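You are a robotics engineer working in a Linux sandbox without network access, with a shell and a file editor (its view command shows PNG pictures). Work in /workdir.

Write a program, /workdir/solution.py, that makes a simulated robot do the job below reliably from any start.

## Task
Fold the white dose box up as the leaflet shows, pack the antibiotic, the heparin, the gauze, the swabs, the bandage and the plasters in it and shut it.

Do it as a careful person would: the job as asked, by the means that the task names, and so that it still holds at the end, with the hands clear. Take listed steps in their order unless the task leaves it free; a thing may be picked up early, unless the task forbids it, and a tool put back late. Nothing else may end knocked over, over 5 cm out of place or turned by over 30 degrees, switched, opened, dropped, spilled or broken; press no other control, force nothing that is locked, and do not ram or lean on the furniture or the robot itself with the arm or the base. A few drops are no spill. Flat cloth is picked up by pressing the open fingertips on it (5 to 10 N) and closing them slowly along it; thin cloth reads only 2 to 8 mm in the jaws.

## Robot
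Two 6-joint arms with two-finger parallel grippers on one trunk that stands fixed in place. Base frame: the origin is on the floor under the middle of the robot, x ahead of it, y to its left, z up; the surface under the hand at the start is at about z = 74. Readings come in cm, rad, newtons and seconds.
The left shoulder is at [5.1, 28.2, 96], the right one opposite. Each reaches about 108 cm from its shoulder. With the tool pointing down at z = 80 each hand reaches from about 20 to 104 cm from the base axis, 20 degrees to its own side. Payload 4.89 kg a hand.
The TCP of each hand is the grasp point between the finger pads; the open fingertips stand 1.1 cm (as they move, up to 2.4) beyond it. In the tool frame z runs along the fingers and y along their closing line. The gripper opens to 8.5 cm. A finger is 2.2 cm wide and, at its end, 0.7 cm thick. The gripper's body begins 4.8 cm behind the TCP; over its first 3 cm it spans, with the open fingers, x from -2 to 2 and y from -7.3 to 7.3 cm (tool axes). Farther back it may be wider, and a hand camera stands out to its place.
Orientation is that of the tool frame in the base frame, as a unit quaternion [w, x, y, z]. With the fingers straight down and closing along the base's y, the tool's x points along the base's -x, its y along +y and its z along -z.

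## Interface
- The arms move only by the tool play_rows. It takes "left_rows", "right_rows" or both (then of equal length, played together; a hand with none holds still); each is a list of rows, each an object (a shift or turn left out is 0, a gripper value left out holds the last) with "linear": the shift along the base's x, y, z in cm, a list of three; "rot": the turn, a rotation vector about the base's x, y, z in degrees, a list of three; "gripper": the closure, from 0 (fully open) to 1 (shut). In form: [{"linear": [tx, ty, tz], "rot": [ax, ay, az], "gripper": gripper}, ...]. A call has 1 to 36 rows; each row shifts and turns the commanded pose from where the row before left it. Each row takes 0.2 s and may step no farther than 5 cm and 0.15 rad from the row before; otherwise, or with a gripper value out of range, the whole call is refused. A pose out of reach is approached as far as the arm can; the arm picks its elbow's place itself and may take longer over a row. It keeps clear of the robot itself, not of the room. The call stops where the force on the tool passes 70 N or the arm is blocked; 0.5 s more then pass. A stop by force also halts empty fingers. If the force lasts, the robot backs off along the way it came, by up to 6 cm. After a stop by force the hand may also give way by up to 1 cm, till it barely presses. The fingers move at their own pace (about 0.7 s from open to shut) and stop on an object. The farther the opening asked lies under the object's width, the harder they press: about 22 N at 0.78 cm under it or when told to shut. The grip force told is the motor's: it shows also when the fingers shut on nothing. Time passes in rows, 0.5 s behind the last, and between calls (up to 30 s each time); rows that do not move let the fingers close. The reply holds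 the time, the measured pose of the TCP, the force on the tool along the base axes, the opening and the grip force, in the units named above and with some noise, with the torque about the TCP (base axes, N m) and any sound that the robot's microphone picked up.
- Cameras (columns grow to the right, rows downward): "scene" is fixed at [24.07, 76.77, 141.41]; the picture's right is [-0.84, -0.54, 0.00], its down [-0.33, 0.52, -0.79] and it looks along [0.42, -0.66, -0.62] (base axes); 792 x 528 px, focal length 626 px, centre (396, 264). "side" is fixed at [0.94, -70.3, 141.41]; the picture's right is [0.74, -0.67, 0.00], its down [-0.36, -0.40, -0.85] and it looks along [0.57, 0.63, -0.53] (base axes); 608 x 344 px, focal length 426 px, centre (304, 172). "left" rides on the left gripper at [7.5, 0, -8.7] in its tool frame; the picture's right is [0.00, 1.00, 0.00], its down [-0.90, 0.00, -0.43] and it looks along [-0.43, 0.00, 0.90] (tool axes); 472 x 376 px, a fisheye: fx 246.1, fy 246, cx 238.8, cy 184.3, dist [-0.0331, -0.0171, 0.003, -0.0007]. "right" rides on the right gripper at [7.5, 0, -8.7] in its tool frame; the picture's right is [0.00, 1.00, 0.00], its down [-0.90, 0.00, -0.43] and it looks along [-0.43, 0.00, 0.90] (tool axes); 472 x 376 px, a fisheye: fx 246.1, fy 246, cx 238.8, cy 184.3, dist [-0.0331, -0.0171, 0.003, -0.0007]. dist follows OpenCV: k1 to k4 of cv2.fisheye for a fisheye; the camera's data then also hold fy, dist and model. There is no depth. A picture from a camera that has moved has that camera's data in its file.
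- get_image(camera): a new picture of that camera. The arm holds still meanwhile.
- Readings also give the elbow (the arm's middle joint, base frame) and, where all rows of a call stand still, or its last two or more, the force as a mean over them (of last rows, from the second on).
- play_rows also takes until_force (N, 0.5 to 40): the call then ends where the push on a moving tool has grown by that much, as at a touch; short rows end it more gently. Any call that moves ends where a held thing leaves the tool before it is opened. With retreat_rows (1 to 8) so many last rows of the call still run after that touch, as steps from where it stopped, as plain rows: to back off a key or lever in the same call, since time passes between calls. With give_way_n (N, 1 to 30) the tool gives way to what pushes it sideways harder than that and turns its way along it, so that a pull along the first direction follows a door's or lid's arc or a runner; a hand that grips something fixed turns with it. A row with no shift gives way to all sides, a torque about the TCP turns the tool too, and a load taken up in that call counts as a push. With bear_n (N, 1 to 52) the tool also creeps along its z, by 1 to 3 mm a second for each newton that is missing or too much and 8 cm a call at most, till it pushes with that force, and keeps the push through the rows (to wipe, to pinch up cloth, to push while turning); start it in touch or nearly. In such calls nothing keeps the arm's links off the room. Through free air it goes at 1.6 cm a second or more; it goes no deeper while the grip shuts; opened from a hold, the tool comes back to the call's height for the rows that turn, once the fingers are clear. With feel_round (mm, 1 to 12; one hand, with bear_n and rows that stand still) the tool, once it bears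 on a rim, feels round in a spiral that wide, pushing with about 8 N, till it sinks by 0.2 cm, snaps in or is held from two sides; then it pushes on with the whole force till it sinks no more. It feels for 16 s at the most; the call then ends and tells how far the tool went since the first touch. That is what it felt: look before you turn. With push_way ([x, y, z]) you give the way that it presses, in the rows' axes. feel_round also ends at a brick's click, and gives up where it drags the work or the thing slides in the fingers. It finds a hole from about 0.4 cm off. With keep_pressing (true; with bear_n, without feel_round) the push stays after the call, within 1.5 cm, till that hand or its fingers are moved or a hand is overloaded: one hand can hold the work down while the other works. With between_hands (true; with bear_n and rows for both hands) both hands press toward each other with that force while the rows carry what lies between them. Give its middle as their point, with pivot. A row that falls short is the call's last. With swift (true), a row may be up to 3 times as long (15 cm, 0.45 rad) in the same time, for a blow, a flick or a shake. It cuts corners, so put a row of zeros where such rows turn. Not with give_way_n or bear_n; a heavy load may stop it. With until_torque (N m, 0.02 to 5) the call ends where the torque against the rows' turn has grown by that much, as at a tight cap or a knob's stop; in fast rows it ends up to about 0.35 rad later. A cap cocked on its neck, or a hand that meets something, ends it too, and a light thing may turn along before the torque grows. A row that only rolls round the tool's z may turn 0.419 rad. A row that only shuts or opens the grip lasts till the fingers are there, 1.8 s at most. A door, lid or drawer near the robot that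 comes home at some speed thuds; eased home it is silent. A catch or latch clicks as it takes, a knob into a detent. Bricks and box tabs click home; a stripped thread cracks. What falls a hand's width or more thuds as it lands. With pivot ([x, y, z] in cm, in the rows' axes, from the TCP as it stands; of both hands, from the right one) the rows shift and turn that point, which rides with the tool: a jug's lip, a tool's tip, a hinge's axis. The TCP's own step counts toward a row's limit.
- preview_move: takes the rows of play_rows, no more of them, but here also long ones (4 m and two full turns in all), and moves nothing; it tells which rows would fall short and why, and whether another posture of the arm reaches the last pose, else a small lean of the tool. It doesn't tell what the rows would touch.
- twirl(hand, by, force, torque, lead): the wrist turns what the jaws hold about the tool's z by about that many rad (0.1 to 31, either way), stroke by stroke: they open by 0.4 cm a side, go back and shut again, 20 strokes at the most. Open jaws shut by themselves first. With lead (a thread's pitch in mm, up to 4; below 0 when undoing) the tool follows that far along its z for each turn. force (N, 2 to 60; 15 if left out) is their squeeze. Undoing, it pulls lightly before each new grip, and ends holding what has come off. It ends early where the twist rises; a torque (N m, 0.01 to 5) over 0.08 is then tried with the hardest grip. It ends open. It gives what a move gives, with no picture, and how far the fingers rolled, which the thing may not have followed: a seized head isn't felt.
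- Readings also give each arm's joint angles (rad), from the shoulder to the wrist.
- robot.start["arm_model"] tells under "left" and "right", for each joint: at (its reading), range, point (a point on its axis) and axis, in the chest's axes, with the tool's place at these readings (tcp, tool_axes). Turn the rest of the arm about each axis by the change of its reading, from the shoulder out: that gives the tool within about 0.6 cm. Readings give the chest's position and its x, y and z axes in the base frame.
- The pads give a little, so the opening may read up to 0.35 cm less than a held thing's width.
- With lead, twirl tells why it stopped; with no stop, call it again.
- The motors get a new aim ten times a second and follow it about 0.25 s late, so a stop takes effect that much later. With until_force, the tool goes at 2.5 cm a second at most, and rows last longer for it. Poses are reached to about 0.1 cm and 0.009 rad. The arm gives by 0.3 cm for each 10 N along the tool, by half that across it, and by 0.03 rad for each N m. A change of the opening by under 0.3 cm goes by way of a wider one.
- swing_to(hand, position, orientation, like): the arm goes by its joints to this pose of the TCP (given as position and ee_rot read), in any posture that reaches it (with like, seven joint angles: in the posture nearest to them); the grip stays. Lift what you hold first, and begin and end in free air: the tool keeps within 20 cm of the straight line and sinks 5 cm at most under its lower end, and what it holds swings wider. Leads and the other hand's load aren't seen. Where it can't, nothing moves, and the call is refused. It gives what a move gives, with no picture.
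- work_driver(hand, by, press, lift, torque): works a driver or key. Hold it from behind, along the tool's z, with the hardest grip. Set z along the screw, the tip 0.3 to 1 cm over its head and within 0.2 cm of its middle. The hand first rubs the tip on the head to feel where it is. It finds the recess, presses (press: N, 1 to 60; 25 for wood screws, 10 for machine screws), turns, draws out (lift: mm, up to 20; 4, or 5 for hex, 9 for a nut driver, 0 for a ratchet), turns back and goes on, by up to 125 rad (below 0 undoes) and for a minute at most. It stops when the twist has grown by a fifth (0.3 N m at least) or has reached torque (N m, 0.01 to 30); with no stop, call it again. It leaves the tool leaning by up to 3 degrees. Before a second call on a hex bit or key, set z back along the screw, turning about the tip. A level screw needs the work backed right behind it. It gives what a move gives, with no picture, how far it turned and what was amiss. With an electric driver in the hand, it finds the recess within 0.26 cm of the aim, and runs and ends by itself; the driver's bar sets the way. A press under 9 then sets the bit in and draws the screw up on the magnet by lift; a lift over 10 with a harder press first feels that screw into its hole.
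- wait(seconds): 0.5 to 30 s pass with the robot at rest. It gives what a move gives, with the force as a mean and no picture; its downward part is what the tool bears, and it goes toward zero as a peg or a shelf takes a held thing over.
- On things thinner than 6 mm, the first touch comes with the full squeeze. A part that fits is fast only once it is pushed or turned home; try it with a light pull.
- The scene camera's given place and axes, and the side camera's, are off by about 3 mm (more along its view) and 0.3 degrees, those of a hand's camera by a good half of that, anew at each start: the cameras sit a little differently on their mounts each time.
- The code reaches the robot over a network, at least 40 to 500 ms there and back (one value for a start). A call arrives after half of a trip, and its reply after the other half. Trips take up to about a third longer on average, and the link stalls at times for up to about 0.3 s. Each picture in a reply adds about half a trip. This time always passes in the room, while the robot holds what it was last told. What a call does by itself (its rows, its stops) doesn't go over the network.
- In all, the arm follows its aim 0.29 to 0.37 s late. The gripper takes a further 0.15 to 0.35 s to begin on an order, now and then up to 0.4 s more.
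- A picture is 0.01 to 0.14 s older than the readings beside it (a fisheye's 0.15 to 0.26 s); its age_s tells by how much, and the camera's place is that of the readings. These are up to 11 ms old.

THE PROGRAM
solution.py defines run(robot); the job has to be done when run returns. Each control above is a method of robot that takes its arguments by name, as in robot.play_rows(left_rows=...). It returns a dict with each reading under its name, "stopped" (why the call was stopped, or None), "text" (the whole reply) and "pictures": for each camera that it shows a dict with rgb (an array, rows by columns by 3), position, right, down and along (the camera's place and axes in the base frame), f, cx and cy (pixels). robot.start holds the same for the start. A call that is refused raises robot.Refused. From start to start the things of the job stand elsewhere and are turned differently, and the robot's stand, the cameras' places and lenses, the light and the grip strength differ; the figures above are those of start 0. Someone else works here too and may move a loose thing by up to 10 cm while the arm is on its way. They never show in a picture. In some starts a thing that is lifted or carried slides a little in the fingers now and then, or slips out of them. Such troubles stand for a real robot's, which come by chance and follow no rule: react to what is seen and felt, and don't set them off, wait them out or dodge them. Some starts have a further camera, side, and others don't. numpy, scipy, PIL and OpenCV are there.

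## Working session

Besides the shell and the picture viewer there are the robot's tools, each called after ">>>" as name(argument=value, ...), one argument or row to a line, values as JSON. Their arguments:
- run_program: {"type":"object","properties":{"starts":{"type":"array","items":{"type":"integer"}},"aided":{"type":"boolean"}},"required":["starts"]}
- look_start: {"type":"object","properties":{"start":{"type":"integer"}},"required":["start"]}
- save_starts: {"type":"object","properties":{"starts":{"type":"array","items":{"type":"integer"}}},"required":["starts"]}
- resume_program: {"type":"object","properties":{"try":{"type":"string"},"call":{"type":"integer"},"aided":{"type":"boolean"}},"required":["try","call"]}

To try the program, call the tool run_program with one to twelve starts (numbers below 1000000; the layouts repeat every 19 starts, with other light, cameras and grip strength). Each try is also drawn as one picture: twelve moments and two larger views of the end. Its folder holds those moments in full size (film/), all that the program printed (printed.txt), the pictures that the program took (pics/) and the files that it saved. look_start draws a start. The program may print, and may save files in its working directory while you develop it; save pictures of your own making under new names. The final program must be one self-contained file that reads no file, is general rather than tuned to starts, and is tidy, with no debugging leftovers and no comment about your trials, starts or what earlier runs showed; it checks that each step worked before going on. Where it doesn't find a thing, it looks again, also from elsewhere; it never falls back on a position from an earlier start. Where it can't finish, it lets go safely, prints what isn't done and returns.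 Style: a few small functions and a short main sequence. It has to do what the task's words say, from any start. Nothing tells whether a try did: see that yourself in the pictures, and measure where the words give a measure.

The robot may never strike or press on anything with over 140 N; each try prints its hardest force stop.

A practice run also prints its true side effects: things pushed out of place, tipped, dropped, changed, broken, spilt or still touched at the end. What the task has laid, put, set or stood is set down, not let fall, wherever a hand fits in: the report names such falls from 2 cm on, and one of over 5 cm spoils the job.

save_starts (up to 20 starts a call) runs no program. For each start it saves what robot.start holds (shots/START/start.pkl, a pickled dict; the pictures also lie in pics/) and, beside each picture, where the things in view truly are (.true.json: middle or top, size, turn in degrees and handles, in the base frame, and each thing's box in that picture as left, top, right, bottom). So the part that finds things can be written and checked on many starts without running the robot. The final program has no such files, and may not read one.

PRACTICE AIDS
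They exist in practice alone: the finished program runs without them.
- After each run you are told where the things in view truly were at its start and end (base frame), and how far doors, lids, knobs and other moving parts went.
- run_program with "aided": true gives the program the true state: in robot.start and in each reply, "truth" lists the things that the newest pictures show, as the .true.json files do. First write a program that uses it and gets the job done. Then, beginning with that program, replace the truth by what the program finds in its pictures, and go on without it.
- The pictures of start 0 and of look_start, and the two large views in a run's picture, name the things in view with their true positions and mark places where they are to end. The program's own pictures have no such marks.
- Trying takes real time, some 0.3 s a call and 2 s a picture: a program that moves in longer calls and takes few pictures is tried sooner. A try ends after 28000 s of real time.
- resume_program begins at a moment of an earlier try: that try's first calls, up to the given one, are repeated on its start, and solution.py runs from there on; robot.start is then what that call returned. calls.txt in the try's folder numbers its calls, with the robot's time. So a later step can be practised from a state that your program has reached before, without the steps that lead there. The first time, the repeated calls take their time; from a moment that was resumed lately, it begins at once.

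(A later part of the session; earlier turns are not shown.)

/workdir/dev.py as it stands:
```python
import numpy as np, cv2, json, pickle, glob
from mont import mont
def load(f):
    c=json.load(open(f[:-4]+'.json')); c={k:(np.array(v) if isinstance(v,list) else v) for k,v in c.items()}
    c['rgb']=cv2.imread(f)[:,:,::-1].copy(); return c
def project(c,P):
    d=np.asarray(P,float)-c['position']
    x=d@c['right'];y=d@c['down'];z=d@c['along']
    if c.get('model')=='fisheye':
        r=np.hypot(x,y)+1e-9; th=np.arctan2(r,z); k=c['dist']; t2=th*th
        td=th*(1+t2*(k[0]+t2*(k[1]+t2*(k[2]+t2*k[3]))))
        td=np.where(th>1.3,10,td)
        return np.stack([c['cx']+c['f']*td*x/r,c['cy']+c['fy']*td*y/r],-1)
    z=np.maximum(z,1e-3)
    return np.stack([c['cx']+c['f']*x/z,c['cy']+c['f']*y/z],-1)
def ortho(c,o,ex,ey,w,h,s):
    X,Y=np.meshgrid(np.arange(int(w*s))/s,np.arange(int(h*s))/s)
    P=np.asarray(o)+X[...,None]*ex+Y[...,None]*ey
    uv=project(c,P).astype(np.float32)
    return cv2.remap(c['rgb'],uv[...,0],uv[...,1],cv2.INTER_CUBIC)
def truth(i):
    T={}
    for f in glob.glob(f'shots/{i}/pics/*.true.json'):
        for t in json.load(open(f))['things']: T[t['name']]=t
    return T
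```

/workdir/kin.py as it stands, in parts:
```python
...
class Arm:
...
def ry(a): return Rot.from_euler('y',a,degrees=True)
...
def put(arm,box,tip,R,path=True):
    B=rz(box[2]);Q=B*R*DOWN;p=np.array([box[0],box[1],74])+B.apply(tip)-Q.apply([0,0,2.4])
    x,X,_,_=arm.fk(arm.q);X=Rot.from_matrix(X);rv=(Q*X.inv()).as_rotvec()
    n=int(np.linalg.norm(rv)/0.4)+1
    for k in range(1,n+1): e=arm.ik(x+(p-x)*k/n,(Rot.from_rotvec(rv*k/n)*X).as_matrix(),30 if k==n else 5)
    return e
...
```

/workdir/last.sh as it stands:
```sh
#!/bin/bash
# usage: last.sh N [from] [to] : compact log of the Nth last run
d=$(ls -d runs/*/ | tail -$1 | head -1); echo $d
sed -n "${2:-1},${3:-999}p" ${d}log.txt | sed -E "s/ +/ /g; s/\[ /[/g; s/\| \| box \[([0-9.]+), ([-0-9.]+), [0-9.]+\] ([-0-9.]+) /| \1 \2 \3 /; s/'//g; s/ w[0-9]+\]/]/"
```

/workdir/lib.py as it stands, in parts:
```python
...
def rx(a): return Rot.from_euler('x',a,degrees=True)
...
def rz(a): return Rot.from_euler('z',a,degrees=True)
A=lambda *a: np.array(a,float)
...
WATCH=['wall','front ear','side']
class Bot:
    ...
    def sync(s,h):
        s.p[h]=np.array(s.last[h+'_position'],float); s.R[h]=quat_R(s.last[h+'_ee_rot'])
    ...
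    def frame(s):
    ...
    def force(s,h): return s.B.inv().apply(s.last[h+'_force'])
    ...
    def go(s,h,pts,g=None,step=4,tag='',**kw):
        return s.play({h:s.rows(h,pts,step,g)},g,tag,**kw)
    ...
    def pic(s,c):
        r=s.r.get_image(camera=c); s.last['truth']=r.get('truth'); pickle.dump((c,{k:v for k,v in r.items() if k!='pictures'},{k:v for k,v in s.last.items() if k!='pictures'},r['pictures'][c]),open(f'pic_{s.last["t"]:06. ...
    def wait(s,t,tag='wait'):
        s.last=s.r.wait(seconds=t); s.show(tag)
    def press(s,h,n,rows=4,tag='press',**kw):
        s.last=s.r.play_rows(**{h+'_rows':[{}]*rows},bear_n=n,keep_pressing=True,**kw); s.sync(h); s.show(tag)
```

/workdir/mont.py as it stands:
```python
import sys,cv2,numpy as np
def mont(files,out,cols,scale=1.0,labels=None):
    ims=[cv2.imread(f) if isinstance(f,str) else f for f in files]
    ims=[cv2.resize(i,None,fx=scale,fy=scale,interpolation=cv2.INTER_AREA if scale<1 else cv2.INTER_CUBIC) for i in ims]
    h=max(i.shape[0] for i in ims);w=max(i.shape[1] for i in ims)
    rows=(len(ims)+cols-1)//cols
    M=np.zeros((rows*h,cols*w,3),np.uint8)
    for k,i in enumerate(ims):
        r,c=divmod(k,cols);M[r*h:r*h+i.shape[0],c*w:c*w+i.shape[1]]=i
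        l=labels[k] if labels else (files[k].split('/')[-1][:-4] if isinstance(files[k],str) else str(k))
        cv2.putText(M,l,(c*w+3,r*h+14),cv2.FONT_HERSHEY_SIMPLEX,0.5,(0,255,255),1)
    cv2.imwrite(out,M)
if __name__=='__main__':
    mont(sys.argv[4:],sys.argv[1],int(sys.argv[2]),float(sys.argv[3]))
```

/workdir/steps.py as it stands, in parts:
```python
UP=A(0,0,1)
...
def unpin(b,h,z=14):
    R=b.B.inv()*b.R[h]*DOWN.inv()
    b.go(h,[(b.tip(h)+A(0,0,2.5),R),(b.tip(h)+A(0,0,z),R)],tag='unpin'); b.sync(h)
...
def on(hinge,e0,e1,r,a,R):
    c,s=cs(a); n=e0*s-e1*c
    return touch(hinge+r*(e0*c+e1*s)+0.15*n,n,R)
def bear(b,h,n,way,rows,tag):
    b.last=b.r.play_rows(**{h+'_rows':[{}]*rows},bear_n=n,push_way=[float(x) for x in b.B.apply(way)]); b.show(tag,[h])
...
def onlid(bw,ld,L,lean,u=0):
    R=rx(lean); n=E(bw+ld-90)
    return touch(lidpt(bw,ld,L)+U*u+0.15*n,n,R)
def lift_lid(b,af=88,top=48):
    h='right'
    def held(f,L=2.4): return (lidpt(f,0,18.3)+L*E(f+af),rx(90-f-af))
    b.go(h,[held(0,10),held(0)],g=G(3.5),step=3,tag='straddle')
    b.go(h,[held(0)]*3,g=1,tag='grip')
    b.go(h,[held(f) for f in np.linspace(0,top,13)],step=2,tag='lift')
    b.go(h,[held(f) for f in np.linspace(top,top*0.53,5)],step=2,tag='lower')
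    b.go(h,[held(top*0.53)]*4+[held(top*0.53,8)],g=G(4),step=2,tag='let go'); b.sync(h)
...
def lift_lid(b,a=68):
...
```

```bash
cd /workdir
ls runs/040_start6/pics | tail -6; python - <<'E'
from dev import *
import glob
from scipy.spatial.transform import Rotation as Rot
f=sorted(glob.glob('runs/040_start6/pics/*scene.png'))[-1]
a=cv2.imread(f)[180:400,280:500,::-1]
best=None
for i in (1,7,14,17):
    T=truth(i); b=T['white dose box']; B=Rot.from_euler('z',b['yaw']-180,degrees=True); o=np.array([*b['centre'][:2],74.3])
    c=load(f'shots/{i}/pics/000_right.png')
    im=ortho(c,o+B.apply([18,-8,0]),B.apply([0,-1,0]),B.apply([-1,0,0]),32,36,18)
    if i==7: best=im
mont([cv2.resize(a,(648,648),interpolation=cv2.INTER_CUBIC),cv2.resize(best,(576,648))],'v/a.png',2,1)
E
```

```text
151_scene.json
151_scene.png
156_scene.json
156_scene.png
157_right.json
157_right.png
```

View /workdir/v/a.png

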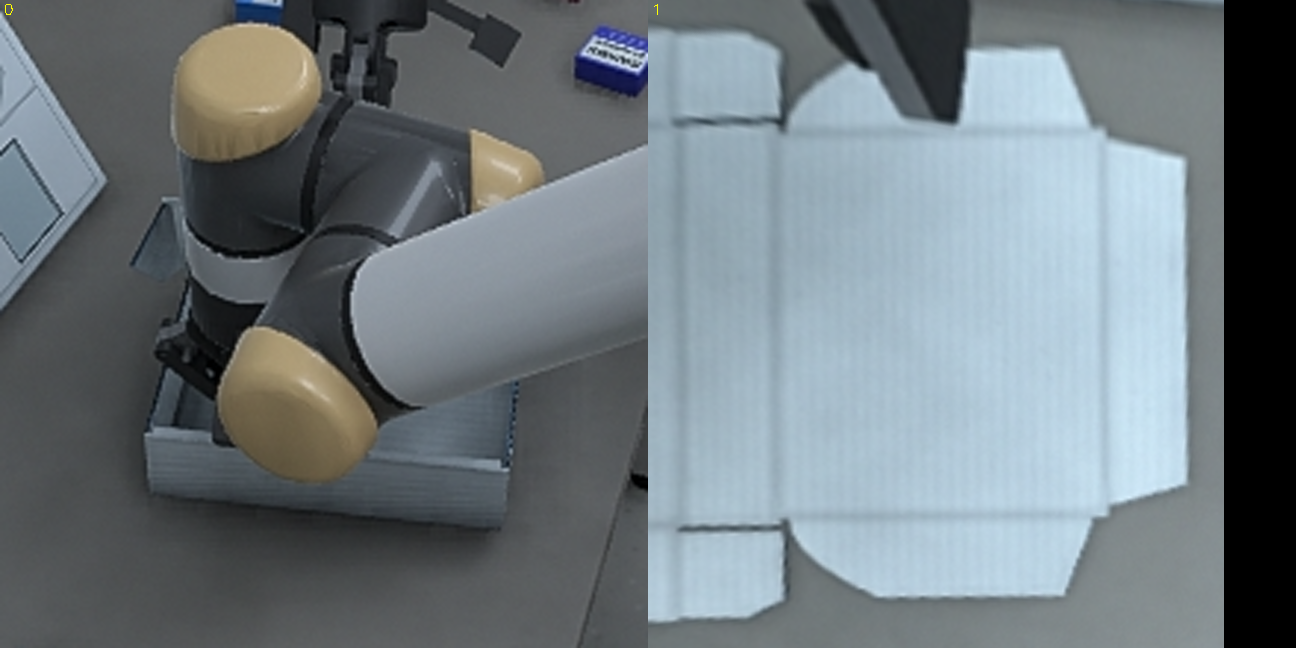

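```bash
cd /workdir && cat >> steps.py <<'E'
def overbend(b,h,hinge,out,r,R,a0,most,hold=3):
    hinge=hinge+UP*0.15
    P=[on(hinge,out,UP,r,a,R) for a in np.linspace(100,most,9)]
    p=hinge+out*4.5+UP*r
    b.go(h,[(p+UP*7,R),(p,R),(hinge+out*1.2+UP*r,R)]+P,g=1,step=1.5,tag='over'); b.wait(hold)
    b.go(h,P[::-3]+[(p,R),(p+UP*7,R)],tag='released'); b.sync(h)
def shut(b,stop=15):
    h='right'
    b.go(h,[(A(-6,-38,27),rx(10)),(A(0,-40,12),rx(50)),(onlid(25,0,15,62)[0]-V*4,rx(62))],g=1,tag='behind')
    b.go(h,[onlid(f,0,np.interp(f,(25,70),(15,12)),np.interp(f,(25,90),(62,55))) for f in np.linspace(25,91,14)],step=2,tag='up90')
    assert b.truth()['lid']['centre'][2]>84
    b.go(h,[onlid(90,l,12,np.interp(l,(0,60),(55,40))) for l in np.linspace(0,34,6)],step=2,tag='34')
    for l in(41,48,56,64,72,78,84):
        r=b.go(h,[onlid(90,l,12,40)]*2,step=2,tag=str(l))
        assert np.linalg.norm(b.force(h))<stop
E
cat > exp.py <<'E'
WATCH[:]=['back wall','lid','side']
def run(robot):
    b=Bot(robot); h='right'
    overbend(b,h,A(-10.75,-27,0),-U,3.25,rx(28),60,158)
    b.go('right',[(A(-10,-36,10),rx(28)),(A(10,-36,10),rx(28))])
    overbend(b,h,A(10.75,-27,0),U,3.25,rx(28),60,153)
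    b.go('right',[(A(10,-36,10),rx(28))])
    unpin(b,'left',14); R=rx(-15)*rz(-90); b.frame()
    b.go('left',[(A(4,0,14),R),(A(4,9.45,12),R),(A(4,9.5,6.5),R)],tag='to top'); b.press('left',15,8,push_way=[0,0,-1]); b.frame()
    lift_lid(b,86)
    shut(b)
    unpin(b,'left',16)
    b.go(h,[onlid(90,90,12,40)],tag='90')
    for n in(6,12): bear(b,h,n,-UP,10,'press')
    b.wait(10); b.sync(h); unpin(b,h,16); b.wait(3)
    b.pic('right')
E
cat lib.py steps.py exp.py > solution.py
```

```text
(no output)
```

>>> resume_program(
  try="038_start6",
  call=101,
  aided=true,
)

```text
start 6: the program crashed; ended at 334 s after 22 calls; force stops 0; side effects: dose box roll is still touched; dose box lid is still touched; picture: runs/041_start6/film.png
truly, at the start (base frame, cm): white dose box middle [66.0, 8.3, 74.1], turned -169.0 degrees; antibiotic middle [78.4, 40.9, 75.1], turned 67.0 degrees; white dose box inside top [66.1, 8.1, 74.3], turned -169.0 degrees; heparin middle [85.5, 51.2, 75.0], turned -3.0 degrees; gauze middle [62.2, 40.7, 75.0], turned 143.0 degrees; swabs middle [57.5, -30.9, 75.1], turned -11.0 degrees; bandage middle [86.9, -30.9, 75.2], turned 95.0 degrees; plasters middle [64.2, -43.0, 74.9], turned -99.0 degrees; white dose box lid middle [70.7, -15.4, 74.1], turned to 0.0 degrees (shut 90.0, open 0.0); white dose box right lid wing middle [58.2, -18.2, 74.1], turned to 0.0 degrees (shut 90.0, open 0.0); white dose box lid flap middle [72.9, -26.6, 74.1], turned to 0.0 degrees (shut 90.0, open 0.0); white dose box back wall middle [68.4, -3.8, 74.1], turned to -0.0 degrees (shut 90.0, open 0.0); white dose box right back ear middle [54.8, -6.4, 74.1], turned to 0.0 degrees (shut 90.0, open 0.0); white dose box right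 front ear middle [50.1, 17.6, 74.1], turned to -0.0 degrees (shut 90.0, open 0.0); white dose box inner wall middle [62.5, 26.2, 74.1], turned to -0.0 degrees (shut 90.0, open 0.0); white dose box wall top middle [63.1, 23.3, 74.1], turned to -0.0 degrees (shut 90.0, open 0.0)
truly, at the end (base frame, cm): white dose box middle [67.3, 9.0, 74.4], turned -170.0 degrees; antibiotic middle [78.4, 40.9, 75.1], turned 67.0 degrees; white dose box inside top [67.4, 8.8, 74.6], turned -170.0 degrees; heparin middle [85.5, 51.2, 75.0], turned -3.0 degrees; gauze middle [62.2, 40.7, 75.0], turned 143.0 degrees; swabs middle [57.5, -30.9, 75.1], turned -11.0 degrees; bandage middle [86.9, -30.9, 75.2], turned 95.0 degrees; plasters middle [64.2, -43.0, 74.9], turned -99.0 degrees; white dose box lid middle [67.9, 5.8, 86.8], turned to 39.7 degrees (shut 90.0, open 0.0); white dose box wall top middle [65.6, 18.2, 79.4], turned to 92.7 degrees (shut 90.0, open 0.0); white dose box front wall middle [65.6, 18.5, 76.8], turned to 90.5 degrees (shut 90.0, open 0.0); white dose box lid flap middle [66.5, 13.5, 92.1], turned to 88.3 degrees (shut 90.0, open 0.0); white dose box right lid wing middle [56.9, 5.6, 85.7], turned to 85.5 degrees (shut 90.0, open 0.0); white dose box left lid wing middle [78.4, 9.5, 85.7], turned to 81.7 degrees (shut 90.0, open 0.0); white dose box left side middle [78.2, 11.0, 77.1], turned to 90.8 degrees (shut 90.0, open 0.0); white dose box back wall middle [69.0, -0.4, 77.4], turned to 90.7 degrees (shut 90.0, open 0.0)
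truly, parts that move: white dose box lid turns from 90 (shut) to 0 (open) degrees: 0 at the start, -0.8 to 39.7 on the way, 39.7 at the end; white dose box right lid wing turns from 90 (shut) to 0 (open) degrees: 0 at the start, 0 to 151 on the way, 85.5 at the end; white dose box lid flap turns from 90 (shut) to 0 (open) degrees: 0 at the start, 0 to 88.4 on the way, 88.3 at the end; white dose box back wall turns from 90 (shut) to 0 (open) degrees: -0 at the start, -0.2 to 90.7 on the way, 90.7 at the end; white dose box right back ear turns from 90 (shut) to 0 (open) degrees: 0 at the start, 0 to 89.6 on the way, 89.4 at the end; white dose box right front ear turns from 90 (shut) to 0 (open) degrees: -0 at the start, -0 to -0 on the way, -0 at the end; white dose box inner wall turns from 90 (shut) to 0 (open) degrees: -0 at the start, -0 to -0 on the way, -0 at the end; white dose box wall top turns from 90 (shut) to 0 (open) degrees: -0 at the start, -0 to 93.1 on the way, 92.7 at the end
Traceback (most recent call last):
  File "solution.py", line 261, in run
    shut(b)
    ~~~~^^^
  File "solution.py", line 250, in shut
    assert np.linalg.norm(b.force(h))<stop
           ^^^^^^^^^^^^^^^^^^^^^^^^^^^^^^^
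AssertionError
```

```bash
cd /workdir && ./last.sh 1 | cut -c1-220 | grep -v -e beside -e '] down' -e 'to pin' -e 'to top' -e straddle -e grip -e lower -e '] over' 
```

```text
runs/041_start6/
[275.8] wait l:[0.03 -19. 0.4 ] F[-7.1 4.8 50.8] o0.0 r:[-8.89 -26.39 1.99] F[-0.6 -3. 3.5] o0.0 | 67.2 8.9 -169.0 0 {rlw: 151.0, lf: 88.4, llw: 71.1, ls: 91.3}
[277.9] released r:[-15.4 -26.84 10.37] F[1.1 0.3 0.3] o0.0 | 67.2 8.9 -169.0 0 {rlw: 86.1, llw: 71.1, lf: 88.4, ls: 91.3}
[280.1] r:[10.07 -36.12 10.08] F[0.9 -0.6 0.7] o0.0 | 67.2 8.9 -169.0 0 {rlw: 86.1, llw: 71.1, lf: 88.4, ls: 91.3}
[289.1] wait l:[0.06 -19.02 0.39] F[-5. 4.5 49.3] o0.0 r:[9.13 -26.58 2.31] F[0.9 -1.1 3.8] o0.0 | 67.2 8.8 -169.0 0 {llw: 144.5, lf: 88.3, rlw: 86.1, ls: 91.3}
[291.1] released r:[15.35 -26.97 10.65] F[0.3 0.6 -0.1] o0.0 | 67.2 8.8 -169.0 0 {llw: 83.3, rlw: 86.1, lf: 88.3, ls: 91.3}
[292.4] r:[9.92 -35.98 10.01] F[-0.1 -0.5 -0.1] o0.0 | 67.2 8.8 -169.0 0 {rlw: 86.1, llw: 83.3, lf: 88.3, ls: 91.3}
[293.8] unpin l:[-0.31 -19.27 11.7 ] F[0.1 0.5 0.2] o0.0 | 67.3 8.8 -169.0 0 {lf: 88.3, llw: 83.3, rlw: 86.1, rs: 89.7}
[300.1] press l:[4.18 9.73 5.51] F[-4. 1.3 16.1] o0.0 r:[9.95 -35.87 9.85] F[0.2 -0.1 0.7] o0.0 | 67.3 8.8 -169.0 0 {ls: 91.3, lf: 88.3, llw: 83.3, rs: 89.7, bw: 1}
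[313.1] lift r:[-11. -6.98 15.08] F[-2.2 -2.8 -0.4] o0.29 | 67.3 8.9 -170.0 0 {rlw: 85.2, lid: 4.6, lf: 88.3, ls: 91.2, rs: 89.6, bw: 90}
[315.6] wait l:[4.35 9.82 5.48] F[-0.4 1.4 15.6] o0.0 r:[-10.97 -6.96 15.06] F[-2.4 -1.5 0.3] o0.29 | 67.3 8.9 -170.0 0 {rlw: 85.3, lid: 4.4, lf: 88.3, ls: 91.2, rs: 89.6, bw: 90}
[321.7] let go r:[-14.9 -18.89 24.12] F[-0.4 0.8 0. ] o4.02 | 67.3 8.8 -169.0 0 {ls: 91.2, rlw: 85.6, rs: 89.6, lf: 88.3, bw: 31.9}
[326.2] behind r:[-0.19 -32.46 7.94] F[-0.6 0.7 0.1] o0.01 | 67.3 8.8 -169.0 0 {lf: 88.3, lid: -0.8, ls: 91.2, llw: 83.3, rlw: 85.6, rs: 89.6, bw: 31}
[329.8] up90 r:[-0.05 -9.91 16.85] F[0.1 -0.3 0.5] o0.01 | 67.3 8.8 -169.0 0 {lid: 5.7, lf: 88.3, rlw: 85.5, llw: 83.3, ls: 91.2, bw: 86.5}
[331.7] 34 r:[-0.04 -3.26 15.19] F[0.8 -1.5 0.2] o0.01 | 67.3 8.8 -169.0 1 {lid: 33.2, lf: 88.3, rlw: 85.5, llw: 83.3, ls: 91.2, bw: 90.5}
[332.7] 41 r:[-0.08 -2.17 14.49] F[0.2 -3.6 1.6] o0.01 | 67.3 8.8 -169.0 1 {lid: 39.5, lf: 88.3, rlw: 85.5, llw: 83.2, ls: 91.2, bw: 90.5}
[333.7] 48 r:[-0.06 -1.59 14.59] F[-5.4 -21.4 22.2] o0.01 | 67.3 9.0 -170.0 2 {lid: 39.7, lf: 88.3, rlw: 85.5, llw: 81.7, ls: 90.8, bw: 90.7}
```

```bash
cd /workdir
python - <<'E'
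s=open('exp.py').read()
s=s.replace("60,158)","60,172)").replace("60,153)","60,172)").replace("lift_lid(b,86)","lift_lid(b,92)")
open('exp.py','w').write(s)
E
cat lib.py steps.py exp.py > solution.py
```

```text
(no output)
```

>>> resume_program(
  try="038_start6",
  call=101,
  aided=true,
)

```text
start 6: the program ran to its end; ended at 365 s after 35 calls; force stops 0; side effects: none; picture: runs/042_start6/film.png
truly, at the start (base frame, cm): white dose box middle [66.0, 8.3, 74.1], turned -169.0 degrees; antibiotic middle [78.4, 40.9, 75.1], turned 67.0 degrees; white dose box inside top [66.1, 8.1, 74.3], turned -169.0 degrees; heparin middle [85.5, 51.2, 75.0], turned -3.0 degrees; gauze middle [62.2, 40.7, 75.0], turned 143.0 degrees; swabs middle [57.5, -30.9, 75.1], turned -11.0 degrees; bandage middle [86.9, -30.9, 75.2], turned 95.0 degrees; plasters middle [64.2, -43.0, 74.9], turned -99.0 degrees; white dose box lid middle [70.7, -15.4, 74.1], turned to 0.0 degrees (shut 90.0, open 0.0); white dose box right lid wing middle [58.2, -18.2, 74.1], turned to 0.0 degrees (shut 90.0, open 0.0); white dose box lid flap middle [72.9, -26.6, 74.1], turned to 0.0 degrees (shut 90.0, open 0.0); white dose box back wall middle [68.4, -3.8, 74.1], turned to -0.0 degrees (shut 90.0, open 0.0); white dose box right back ear middle [54.8, -6.4, 74.1], turned to 0.0 degrees (shut 90.0, open 0.0); white dose box right front ear middle [50.1, 17.6, 74.1], turned to -0.0 degrees (shut 90.0, open 0.0); white dose box inner wall middle [62.5, 26.2, 74.1], turned to -0.0 degrees (shut 90.0, open 0.0); white dose box wall top middle [63.1, 23.3, 74.1], turned to -0.0 degrees (shut 90.0, open 0.0)
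truly, at the end (base frame, cm): white dose box middle [67.4, 9.3, 74.1], turned -170.0 degrees; antibiotic middle [78.4, 40.9, 75.1], turned 67.0 degrees; white dose box inside top [67.4, 9.1, 74.3], turned -170.0 degrees; heparin middle [85.5, 51.2, 75.0], turned -3.0 degrees; gauze middle [62.2, 40.7, 75.0], turned 143.0 degrees; swabs middle [57.5, -30.9, 75.1], turned -11.0 degrees; bandage middle [86.9, -30.9, 75.2], turned 95.0 degrees; plasters middle [64.2, -43.0, 74.9], turned -99.0 degrees; white dose box lid middle [67.5, 8.6, 79.7], turned to 91.2 degrees (shut 90.0, open 0.0); white dose box wall top middle [65.7, 18.5, 79.4], turned to 92.3 degrees (shut 90.0, open 0.0); white dose box lid flap middle [65.8, 17.7, 77.6], turned to 88.4 degrees (shut 90.0, open 0.0); white dose box front wall middle [65.6, 18.8, 76.8], turned to 89.5 degrees (shut 90.0, open 0.0); white dose box inner wall middle [65.8, 18.1, 76.8], turned to 86.9 degrees (shut 90.0, open 0.0); white dose box right lid wing middle [57.0, 7.1, 77.6], turned to 91.5 degrees (shut 90.0, open 0.0); white dose box left lid wing middle [77.7, 10.9, 77.6], turned to 96.0 degrees (shut 90.0, open 0.0); white dose box back wall middle [69.1, -0.3, 76.8], turned to 87.5 degrees (shut 90.0, open 0.0)
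truly, parts that move: white dose box lid turns from 90 (shut) to 0 (open) degrees: 0 at the start, 0 to 91.8 on the way, 91.2 at the end; white dose box right lid wing turns from 90 (shut) to 0 (open) degrees: 0 at the start, 0 to 168.5 on the way, 91.5 at the end; white dose box lid flap turns from 90 (shut) to 0 (open) degrees: 0 at the start, 0 to 106.4 on the way, 88.4 at the end; white dose box back wall turns from 90 (shut) to 0 (open) degrees: -0 at the start, -0.2 to 90.5 on the way, 87.5 at the end; white dose box right back ear turns from 90 (shut) to 0 (open) degrees: 0 at the start, 0 to 89.3 on the way, 89.2 at the end; white dose box right front ear turns from 90 (shut) to 0 (open) degrees: -0 at the start, -0 to -0 on the way, -0 at the end; white dose box inner wall turns from 90 (shut) to 0 (open) degrees: -0 at the start, -0 to 86.9 on the way, 86.9 at the end; white dose box wall top turns from 90 (shut) to 0 (open) degrees: -0 at the start, -0 to 93.1 on the way, 92.3 at the end
```

```bash
cd /workdir && ./last.sh 1 | cut -c1-220 | grep -v -e beside -e '] down' -e 'to pin' -e 'to top' -e straddle -e grip -e lower -e '] over' -e '] r:' -e lift -e behind
```

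```text
runs/042_start6/
[275.8] wait l:[0.03 -19. 0.4 ] F[-7.2 4.8 50.9] o0.0 r:[-8.14 -26.36 1.15] F[-1.4 -1.9 2.4] o0.0 | 67.2 8.9 -169.0 0 {rlw: 168.5, lf: 88.4, llw: 71.1, ls: 91.3}
[277.9] released r:[-15.41 -26.84 10.36] F[-0.1 0.5 0. ] o0.0 | 67.2 8.9 -169.0 0 {rlw: 96.8, llw: 71.1, lf: 88.4, ls: 91.3}
[290.1] wait l:[0.05 -19.03 0.4 ] F[-5.6 5. 49.7] o0.0 r:[8.1 -26.55 1.26] F[1.4 -0.4 2.7] o0.0 | 67.2 8.8 -169.0 0 {llw: 167.4, lf: 88.3, rlw: 96.8, ls: 91.3}
[292.1] released r:[15.29 -27.04 10.63] F[-0.6 0.6 0.2] o0.0 | 67.2 8.8 -169.0 0 {llw: 96.1, rlw: 96.8, lf: 88.3, ls: 91.3}
[295.6] unpin l:[-0.22 -19.27 11.73] F[0.6 0.8 0.6] o0.0 | 67.3 8.9 -169.0 0 {lf: 88.3, llw: 96.1, rlw: 96.8, rs: 89.7}
[301.9] press l:[4.12 9.68 5.5 ] F[-3.2 1.3 14.2] o0.0 r:[10. -35.85 9.85] F[-0.3 -0.1 -0.3] o0.0 | 67.3 8.9 -169.0 0 {ls: 91.3, lf: 88.3, llw: 96.1, rs: 89.7, bw: 1}
[316.4] wait l:[4.37 9.92 5.57] F[3.5 4.7 13.9] o0.0 r:[-10.57 -6.81 14.94] F[-1.8 -1.3 5. ] o0.32 | 67.3 9.5 -170.0 0 {rlw: 91.7, lid: 32.8, lf: 88.3, ls: 91.2, rs: 89.6, bw: 69}
[323.3] let go r:[-14.56 -18.8 24.06] F[-0.3 0.2 0.2] o3.99 | 67.4 9.4 -169.0 0 {ls: 91.2, rlw: 91.5, rs: 89.6, lf: 88.3}
[331.8] up90 r:[-0.14 -9.94 16.92] F[1. -1.1 -0.5] o0.01 | 67.3 9.4 -169.0 0 {lid: 27.5, lf: 88.3, rlw: 91.5, llw: 96.0, ls: 91.2, bw: 69.5}
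[333.6] 34 r:[-0.11 -3.2 15.16] F[0.4 -1.5 0.7] o0.01 | 67.3 9.4 -169.0 0 {lid: 32.1, lf: 88.3, rlw: 91.5, llw: 96.0, ls: 91.2, bw: 90.5}
[334.8] 41 r:[-0.13 -2.17 14.35] F[-0. -1.7 0.5] o0.01 | 67.3 9.4 -169.0 0 {lid: 38.7, lf: 88.3, rlw: 91.5, llw: 96.0, ls: 91.2, bw: 90.5}
[335.8] 48 r:[-0.16 -0.79 13.49] F[0. -1.4 0.2] o0.01 | 67.3 9.4 -169.0 0 {lid: 46.3, lf: 88.3, rlw: 91.5, llw: 96.0, ls: 91.2, bw: 90.5}
[336.9] 56 r:[-0.24 0.35 12.53] F[0.6 -0.2 1.2] o0.01 | 67.3 9.4 -169.0 0 {lid: 53.6, lf: 88.3, rlw: 91.5, llw: 96.0, ls: 91.2, bw: 90.5}
[337.9] 64 r:[-0.15 1.55 11.21] F[-1.6 -1. 0.9] o0.01 | 67.3 9.4 -169.0 0 {lid: 62.3, lf: 88.3, rlw: 91.5, llw: 96.0, ls: 91.2, bw: 90.5}
[338.9] 72 r:[-0.12 2.27 9.9 ] F[0.5 -2.7 1.2] o0.01 | 67.3 9.4 -169.0 0 {lid: 69.4, lf: 96.5, rlw: 91.5, llw: 96.0, ls: 91.2, bw: 90.5}
[340.0] 78 r:[-0.21 2.63 8.59] F[0.2 -1.6 1.7] o0.01 | 67.3 9.4 -169.0 0 {lid: 76.1, lf: 103.2, rlw: 91.5, llw: 96.0, bw: 90.5, ls: 91.2}
[341.0] 84 r:[-0.15 2.92 7.41] F[0.8 0. 3.1] o0.01 | 67.3 9.4 -169.0 0 {lid: 82.0, lf: 106.4, rlw: 91.5, llw: 96.0, bw: 90.4, rs: 89.6}
[342.8] unpin l:[4.18 9.95 21.02] F[0.1 0.1 -0.2] o0.0 | 67.4 9.3 -170.0 0 {lid: 83.0, lf: 94.9, rlw: 91.5, llw: 96.0, bw: 90.2, rs: 89.6}
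[343.6] 90 r:[-0.14 3.03 6.12] F[-0. 0.3 -0.2] o0.01 | 67.4 9.3 -170.0 0 {lid: 88.5, lf: 91.6, rlw: 91.5, llw: 96.0, bw: 90.3, rs: 89.6}
[346.3] press r:[-0.18 3.03 5.39] F[-1.7 1.2 6.4] o0.01 | 67.4 9.3 -170.0 0 {lid: 91.7, lf: 88.7, rlw: 91.5, bw: 90.3, llw: 96.0, rs: 89.6}
[348.9] press r:[-0.17 3.02 5.39] F[-2.1 0.2 11.6] o0.01 | 67.4 9.3 -170.0 0 {lid: 91.8, lf: 88.6, rlw: 91.5, bw: 90.3, llw: 96.0, rs: 89.6}
[359.5] wait l:[4.18 9.94 21.04] F[0.2 0.9 -0.5] o0.0 r:[-0.15 3.02 5.39] F[-1.4 0.4 10.8] o0.01 | 67.4 9.3 -170.0 0 {lid: 91.8, lf: 88.6, rlw: 91.5, bw: 90.3, llw: 96.0, rs: 89.6}
[361.3] unpin r:[-0.23 2.89 20.85] F[-0.2 0. 0.9] o0.01 | 67.4 9.3 -170.0 0 {lid: 91.2, lf: 88.4, rlw: 91.5, llw: 96.0, bw: 87.5, rs: 89.6}
[364.9] wait l:[4.2 9.94 21.02] F[0.7 -0.7 0.1] o0.0 r:[-0.23 2.91 20.8 ] F[0.4 -0.9 -0.1] o0.01 | 67.4 9.3 -170.0 0 {lid: 91.2, lf: 88.4, rlw: 91.5, llw: 96.0, bw: 87.5, rs: 89.6}
```

```bash
cd /workdir
grep -c heard runs/042_start6/log.txt; python - <<'E'
from mont import mont
import glob,cv2
a=cv2.imread('runs/042_start6/film.png')[600:,:,::-1]
l=sorted(glob.glob('shots/7/pics/*scene.png'))
cv2.imwrite('v/a.png',a[:,:,::-1])
E
```

```text
0
```

View /workdir/v/a.png

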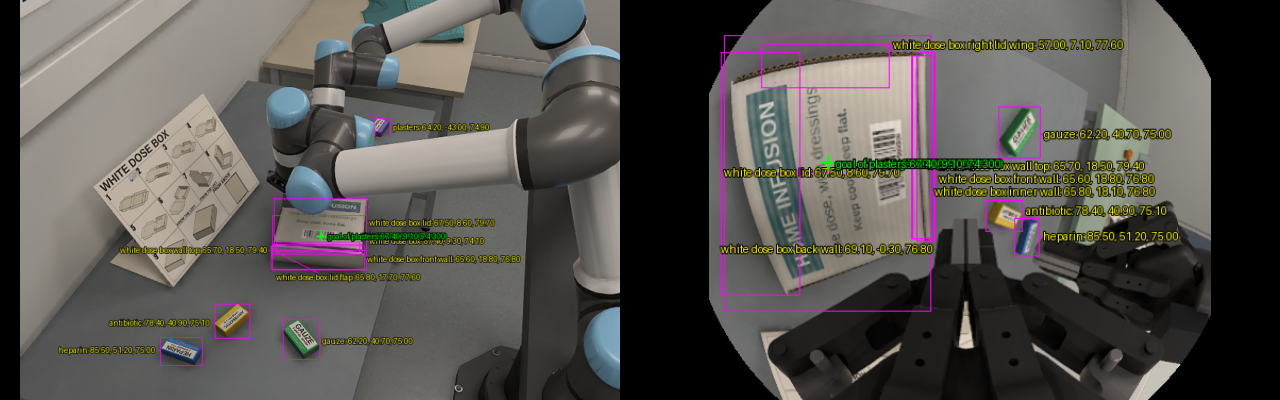

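```bash
cd /workdir && ls v | head -60 | tr '\n' ' '; ls runs/002*/pics runs/003*/pics | head -30 | tr '\n' ' '; ls shots/1 shots/1/pics | tr '\n' ' '
```

```text
a.png b.png runs/002_start0/pics: 000_left.json 000_left.png 000_right.json 000_right.png 000_scene.json 000_scene.png 000_side.json 000_side.png 003_left.json 003_left.png 006_left.json 006_left.png 008_left.json 008_left.png 010_left.json 010_left.png 013_left.json 013_left.png 015_left.json 015_left.png 017_left.json 017_left.png 020_left.json 020_left.png 022_left.json 022_left.png 024_left.json 024_left.png 027_left.json shots/1: pics start.pkl  shots/1/pics: 000_left.json 000_left.png 000_left.true.json 000_right.json 000_right.png 000_right.true.json 000_scene.json 000_scene.png 000_scene.true.json 000_side.json 000_side.png 000_side.true.json 
```

```bash
cd /workdir && python - <<'E'
from mont import mont
import glob
f=sorted(glob.glob('runs/002_start0/pics/*.png'))[4:]
mont(f[:16],'v/a.png',4,0.55)
print(len(f))
E
```

```text
13
```

View /workdir/v/a.png

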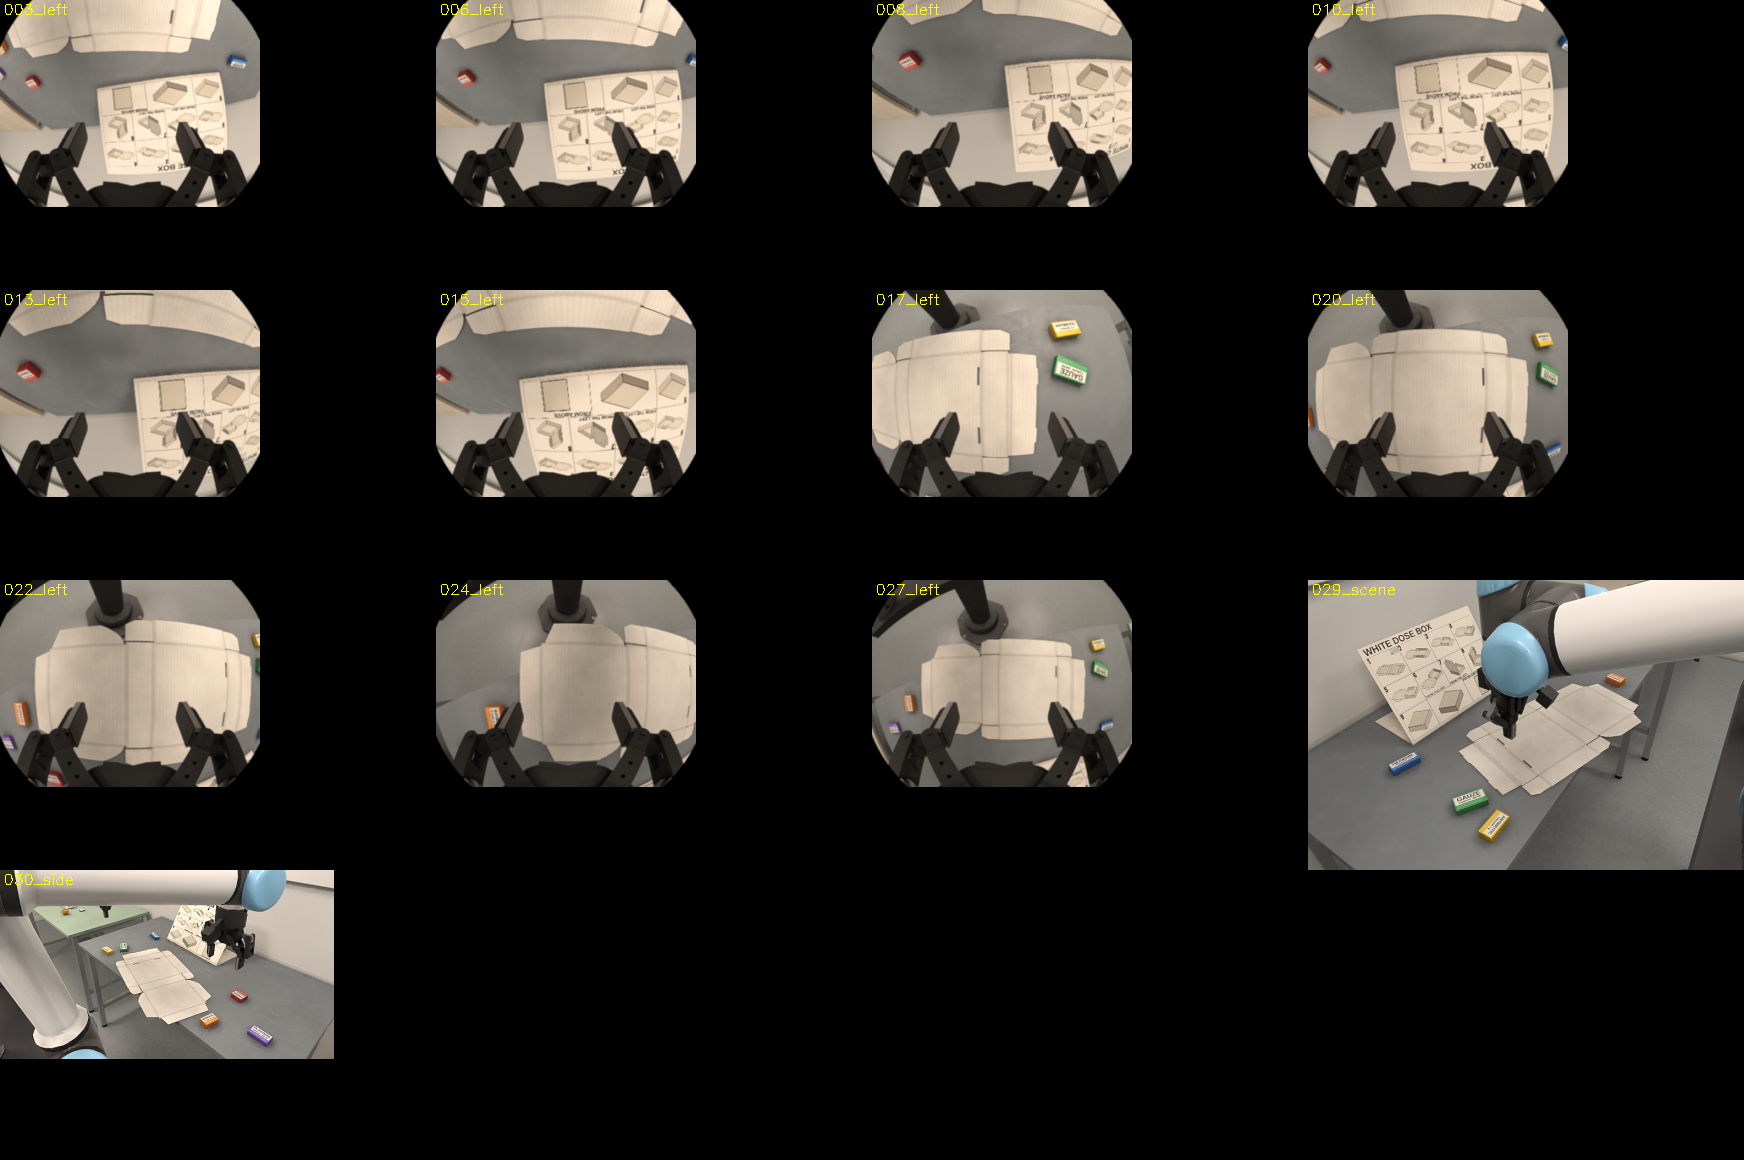

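```bash
cd /workdir && cat > maps.py <<'E'
from dev import *
ims=[]
for i in range(19):
    L=[]
    for cam in('scene','left','right','side'):
        try:c=load(f'shots/{i}/pics/000_{cam}.png')
        except Exception: continue
        L.append((cam,ortho(c,[115,65,74],np.array([0,-1,0]),np.array([-1,0,0]),135,85,2.8)))
    D=dict(L); 
    im=D['scene'].copy()
    T=truth(i)
    ims.append(im)
mont(ims,'v/a.png',4,1,[str(i) for i in range(19)])
print({k:(v.get('centre'),v.get('size'),v.get('yaw')) for k,v in truth(0).items() if 'dose' not in k})
E
python maps.py
```

```text
{'antibiotic': ([55.8, 41.5, 75.1], [7.0, 3.6, 2.2], 90.0), 'heparin': ([88.8, 38.4, 75.0], [8.0, 3.2, 2.0], -105.0), 'gauze': ([65.1, 38.9, 75.0], [8.0, 4.2, 2.0], -122.0), 'swabs': ([77.2, -33.1, 75.1], [5.4, 4.8, 2.2], 83.0), 'bandage': ([56.0, -33.6, 75.2], [6.0, 4.0, 2.4], -12.0), 'plasters': ([64.1, -50.2, 74.9], [7.5, 4.5, 1.8], -92.0)}
```

View /workdir/v/a.png

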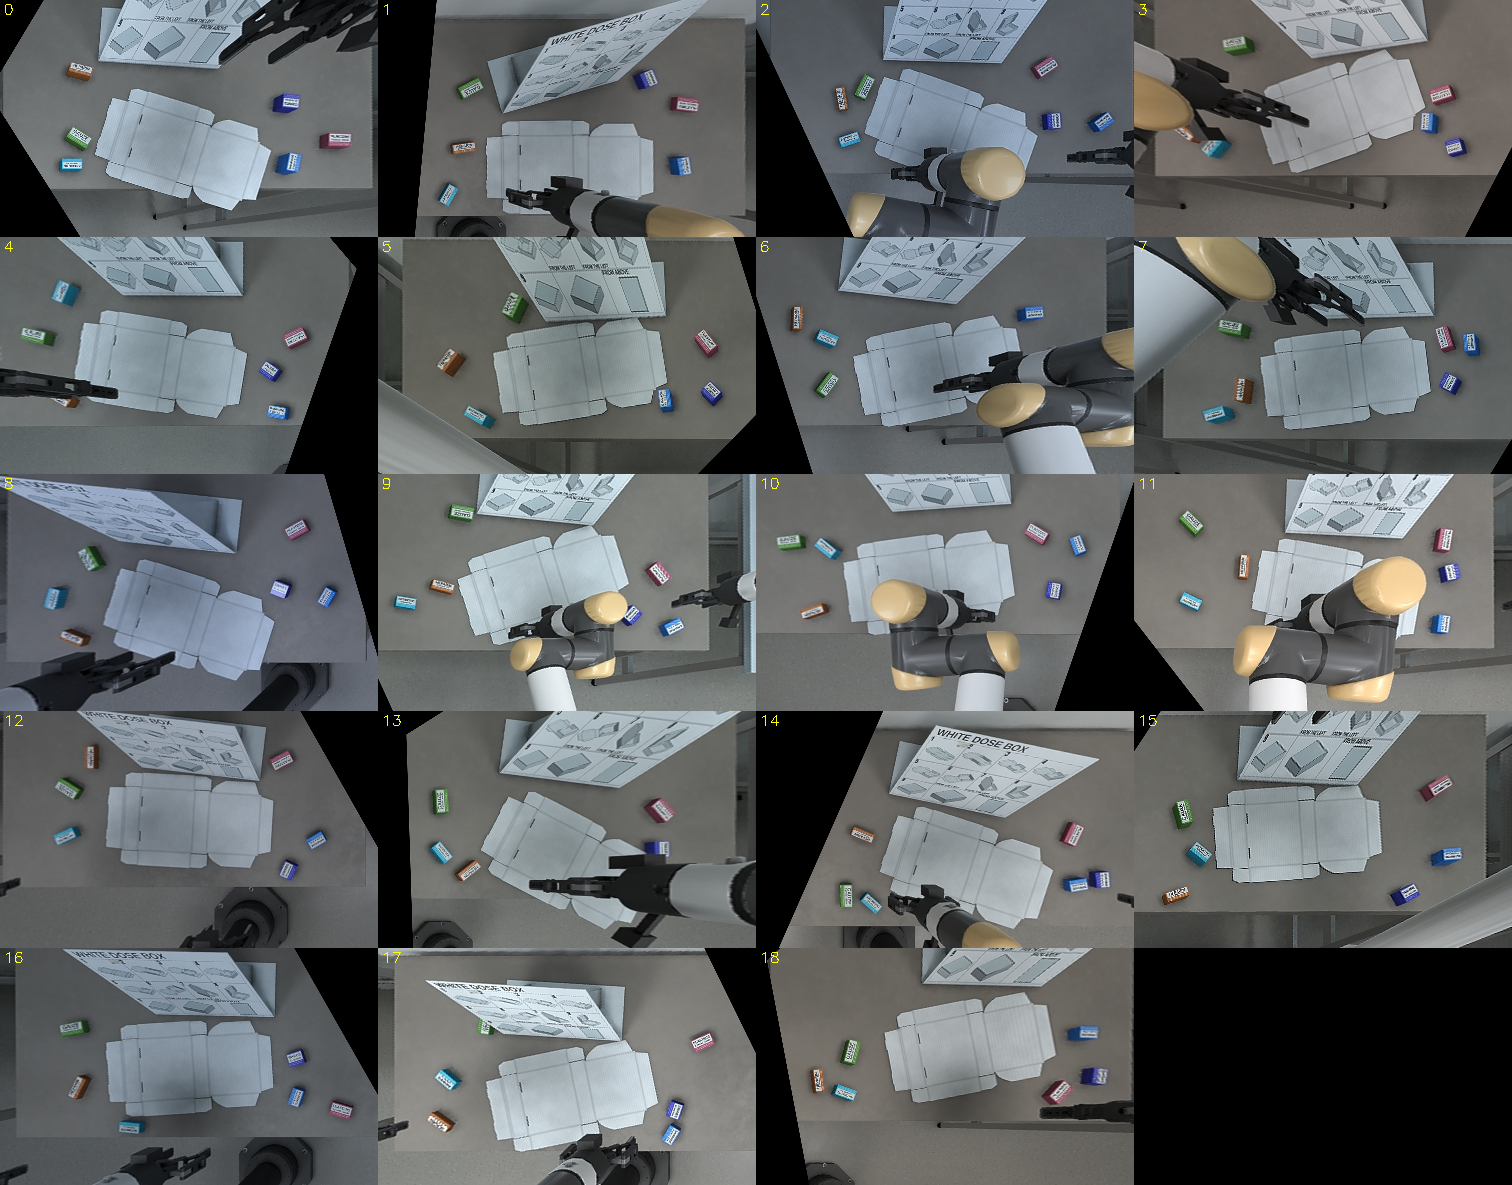

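```bash
cd /workdir
cat > k6.py <<'E'
from kin import *
from dev import truth
for i in range(19):
    T=truth(i); out=[]
    for n in('antibiotic','heparin','gauze','swabs','bandage','plasters'):
        if n not in T: out.append(n+'?'); continue
        t=T[n]; x,y,_=t['centre']; h='left' if y>0 else 'right'; yaw=(t['yaw']+90)%180-90
        ok=None
        for lean in(0,10,20,30,40,50):
            a=Arm(h); e=max(put(a,(x,y,0),np.array([0,0,z]),rz(yaw)*ry(-lean*np.sign(np.cos(np.radians(yaw)-np.arctan2(y-28*np.sign(y),x-5))))) for z in(10,0.5))
            if e<0.1 and abs(a.q[2])>0.0: ok=lean;break
        if ok!=0 or x>93: out.append(f'{n} ({x},{y}) yaw{yaw:.0f} lean {ok}')
    if out: print(i,out)
E
python k6.py; python -c "
from kin import *
for x in (85,90,95,98,100,102):
    a=Arm('right'); e=put(a,(x,-35,0),np.array([0,0,.5]),rz(0)); print(x,round(e,2),a.q.round(2))"
```

```text
3 ['gauze (98.7,27.5) yaw-80 lean 20']
4 ['antibiotic (94.3,38.4) yaw-23 lean 0']
8 ['plasters (95.5,-40.9) yaw-61 lean 0']
9 ['gauze (101.8,35.0) yaw80 lean None']
10 ['plasters (93.3,-35.6) yaw59 lean 0']
11 ['gauze (96.8,44.0) yaw45 lean 0']
12 ['heparin (99.3,32.1) yaw0 lean 10', 'plasters (98.0,-35.4) yaw-63 lean 10']
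85 0.0 [-0.08  0.94  1.16  2.1   1.57 -0.08]
90 0.01 [-0.08  1.07  0.91  1.98  1.57 -0.08]
95 0.0 [-0.07  1.23  0.57  1.8   1.57 -0.07]
98 0.01 [-0.07  1.43  0.16  1.59  1.57 -0.07]
100 14.3 [-0.07  1.67  0.03  1.31  1.57 -0.07]
102 30.15 [-0.07  1.69  0.03  1.21  1.57 -0.07]
```

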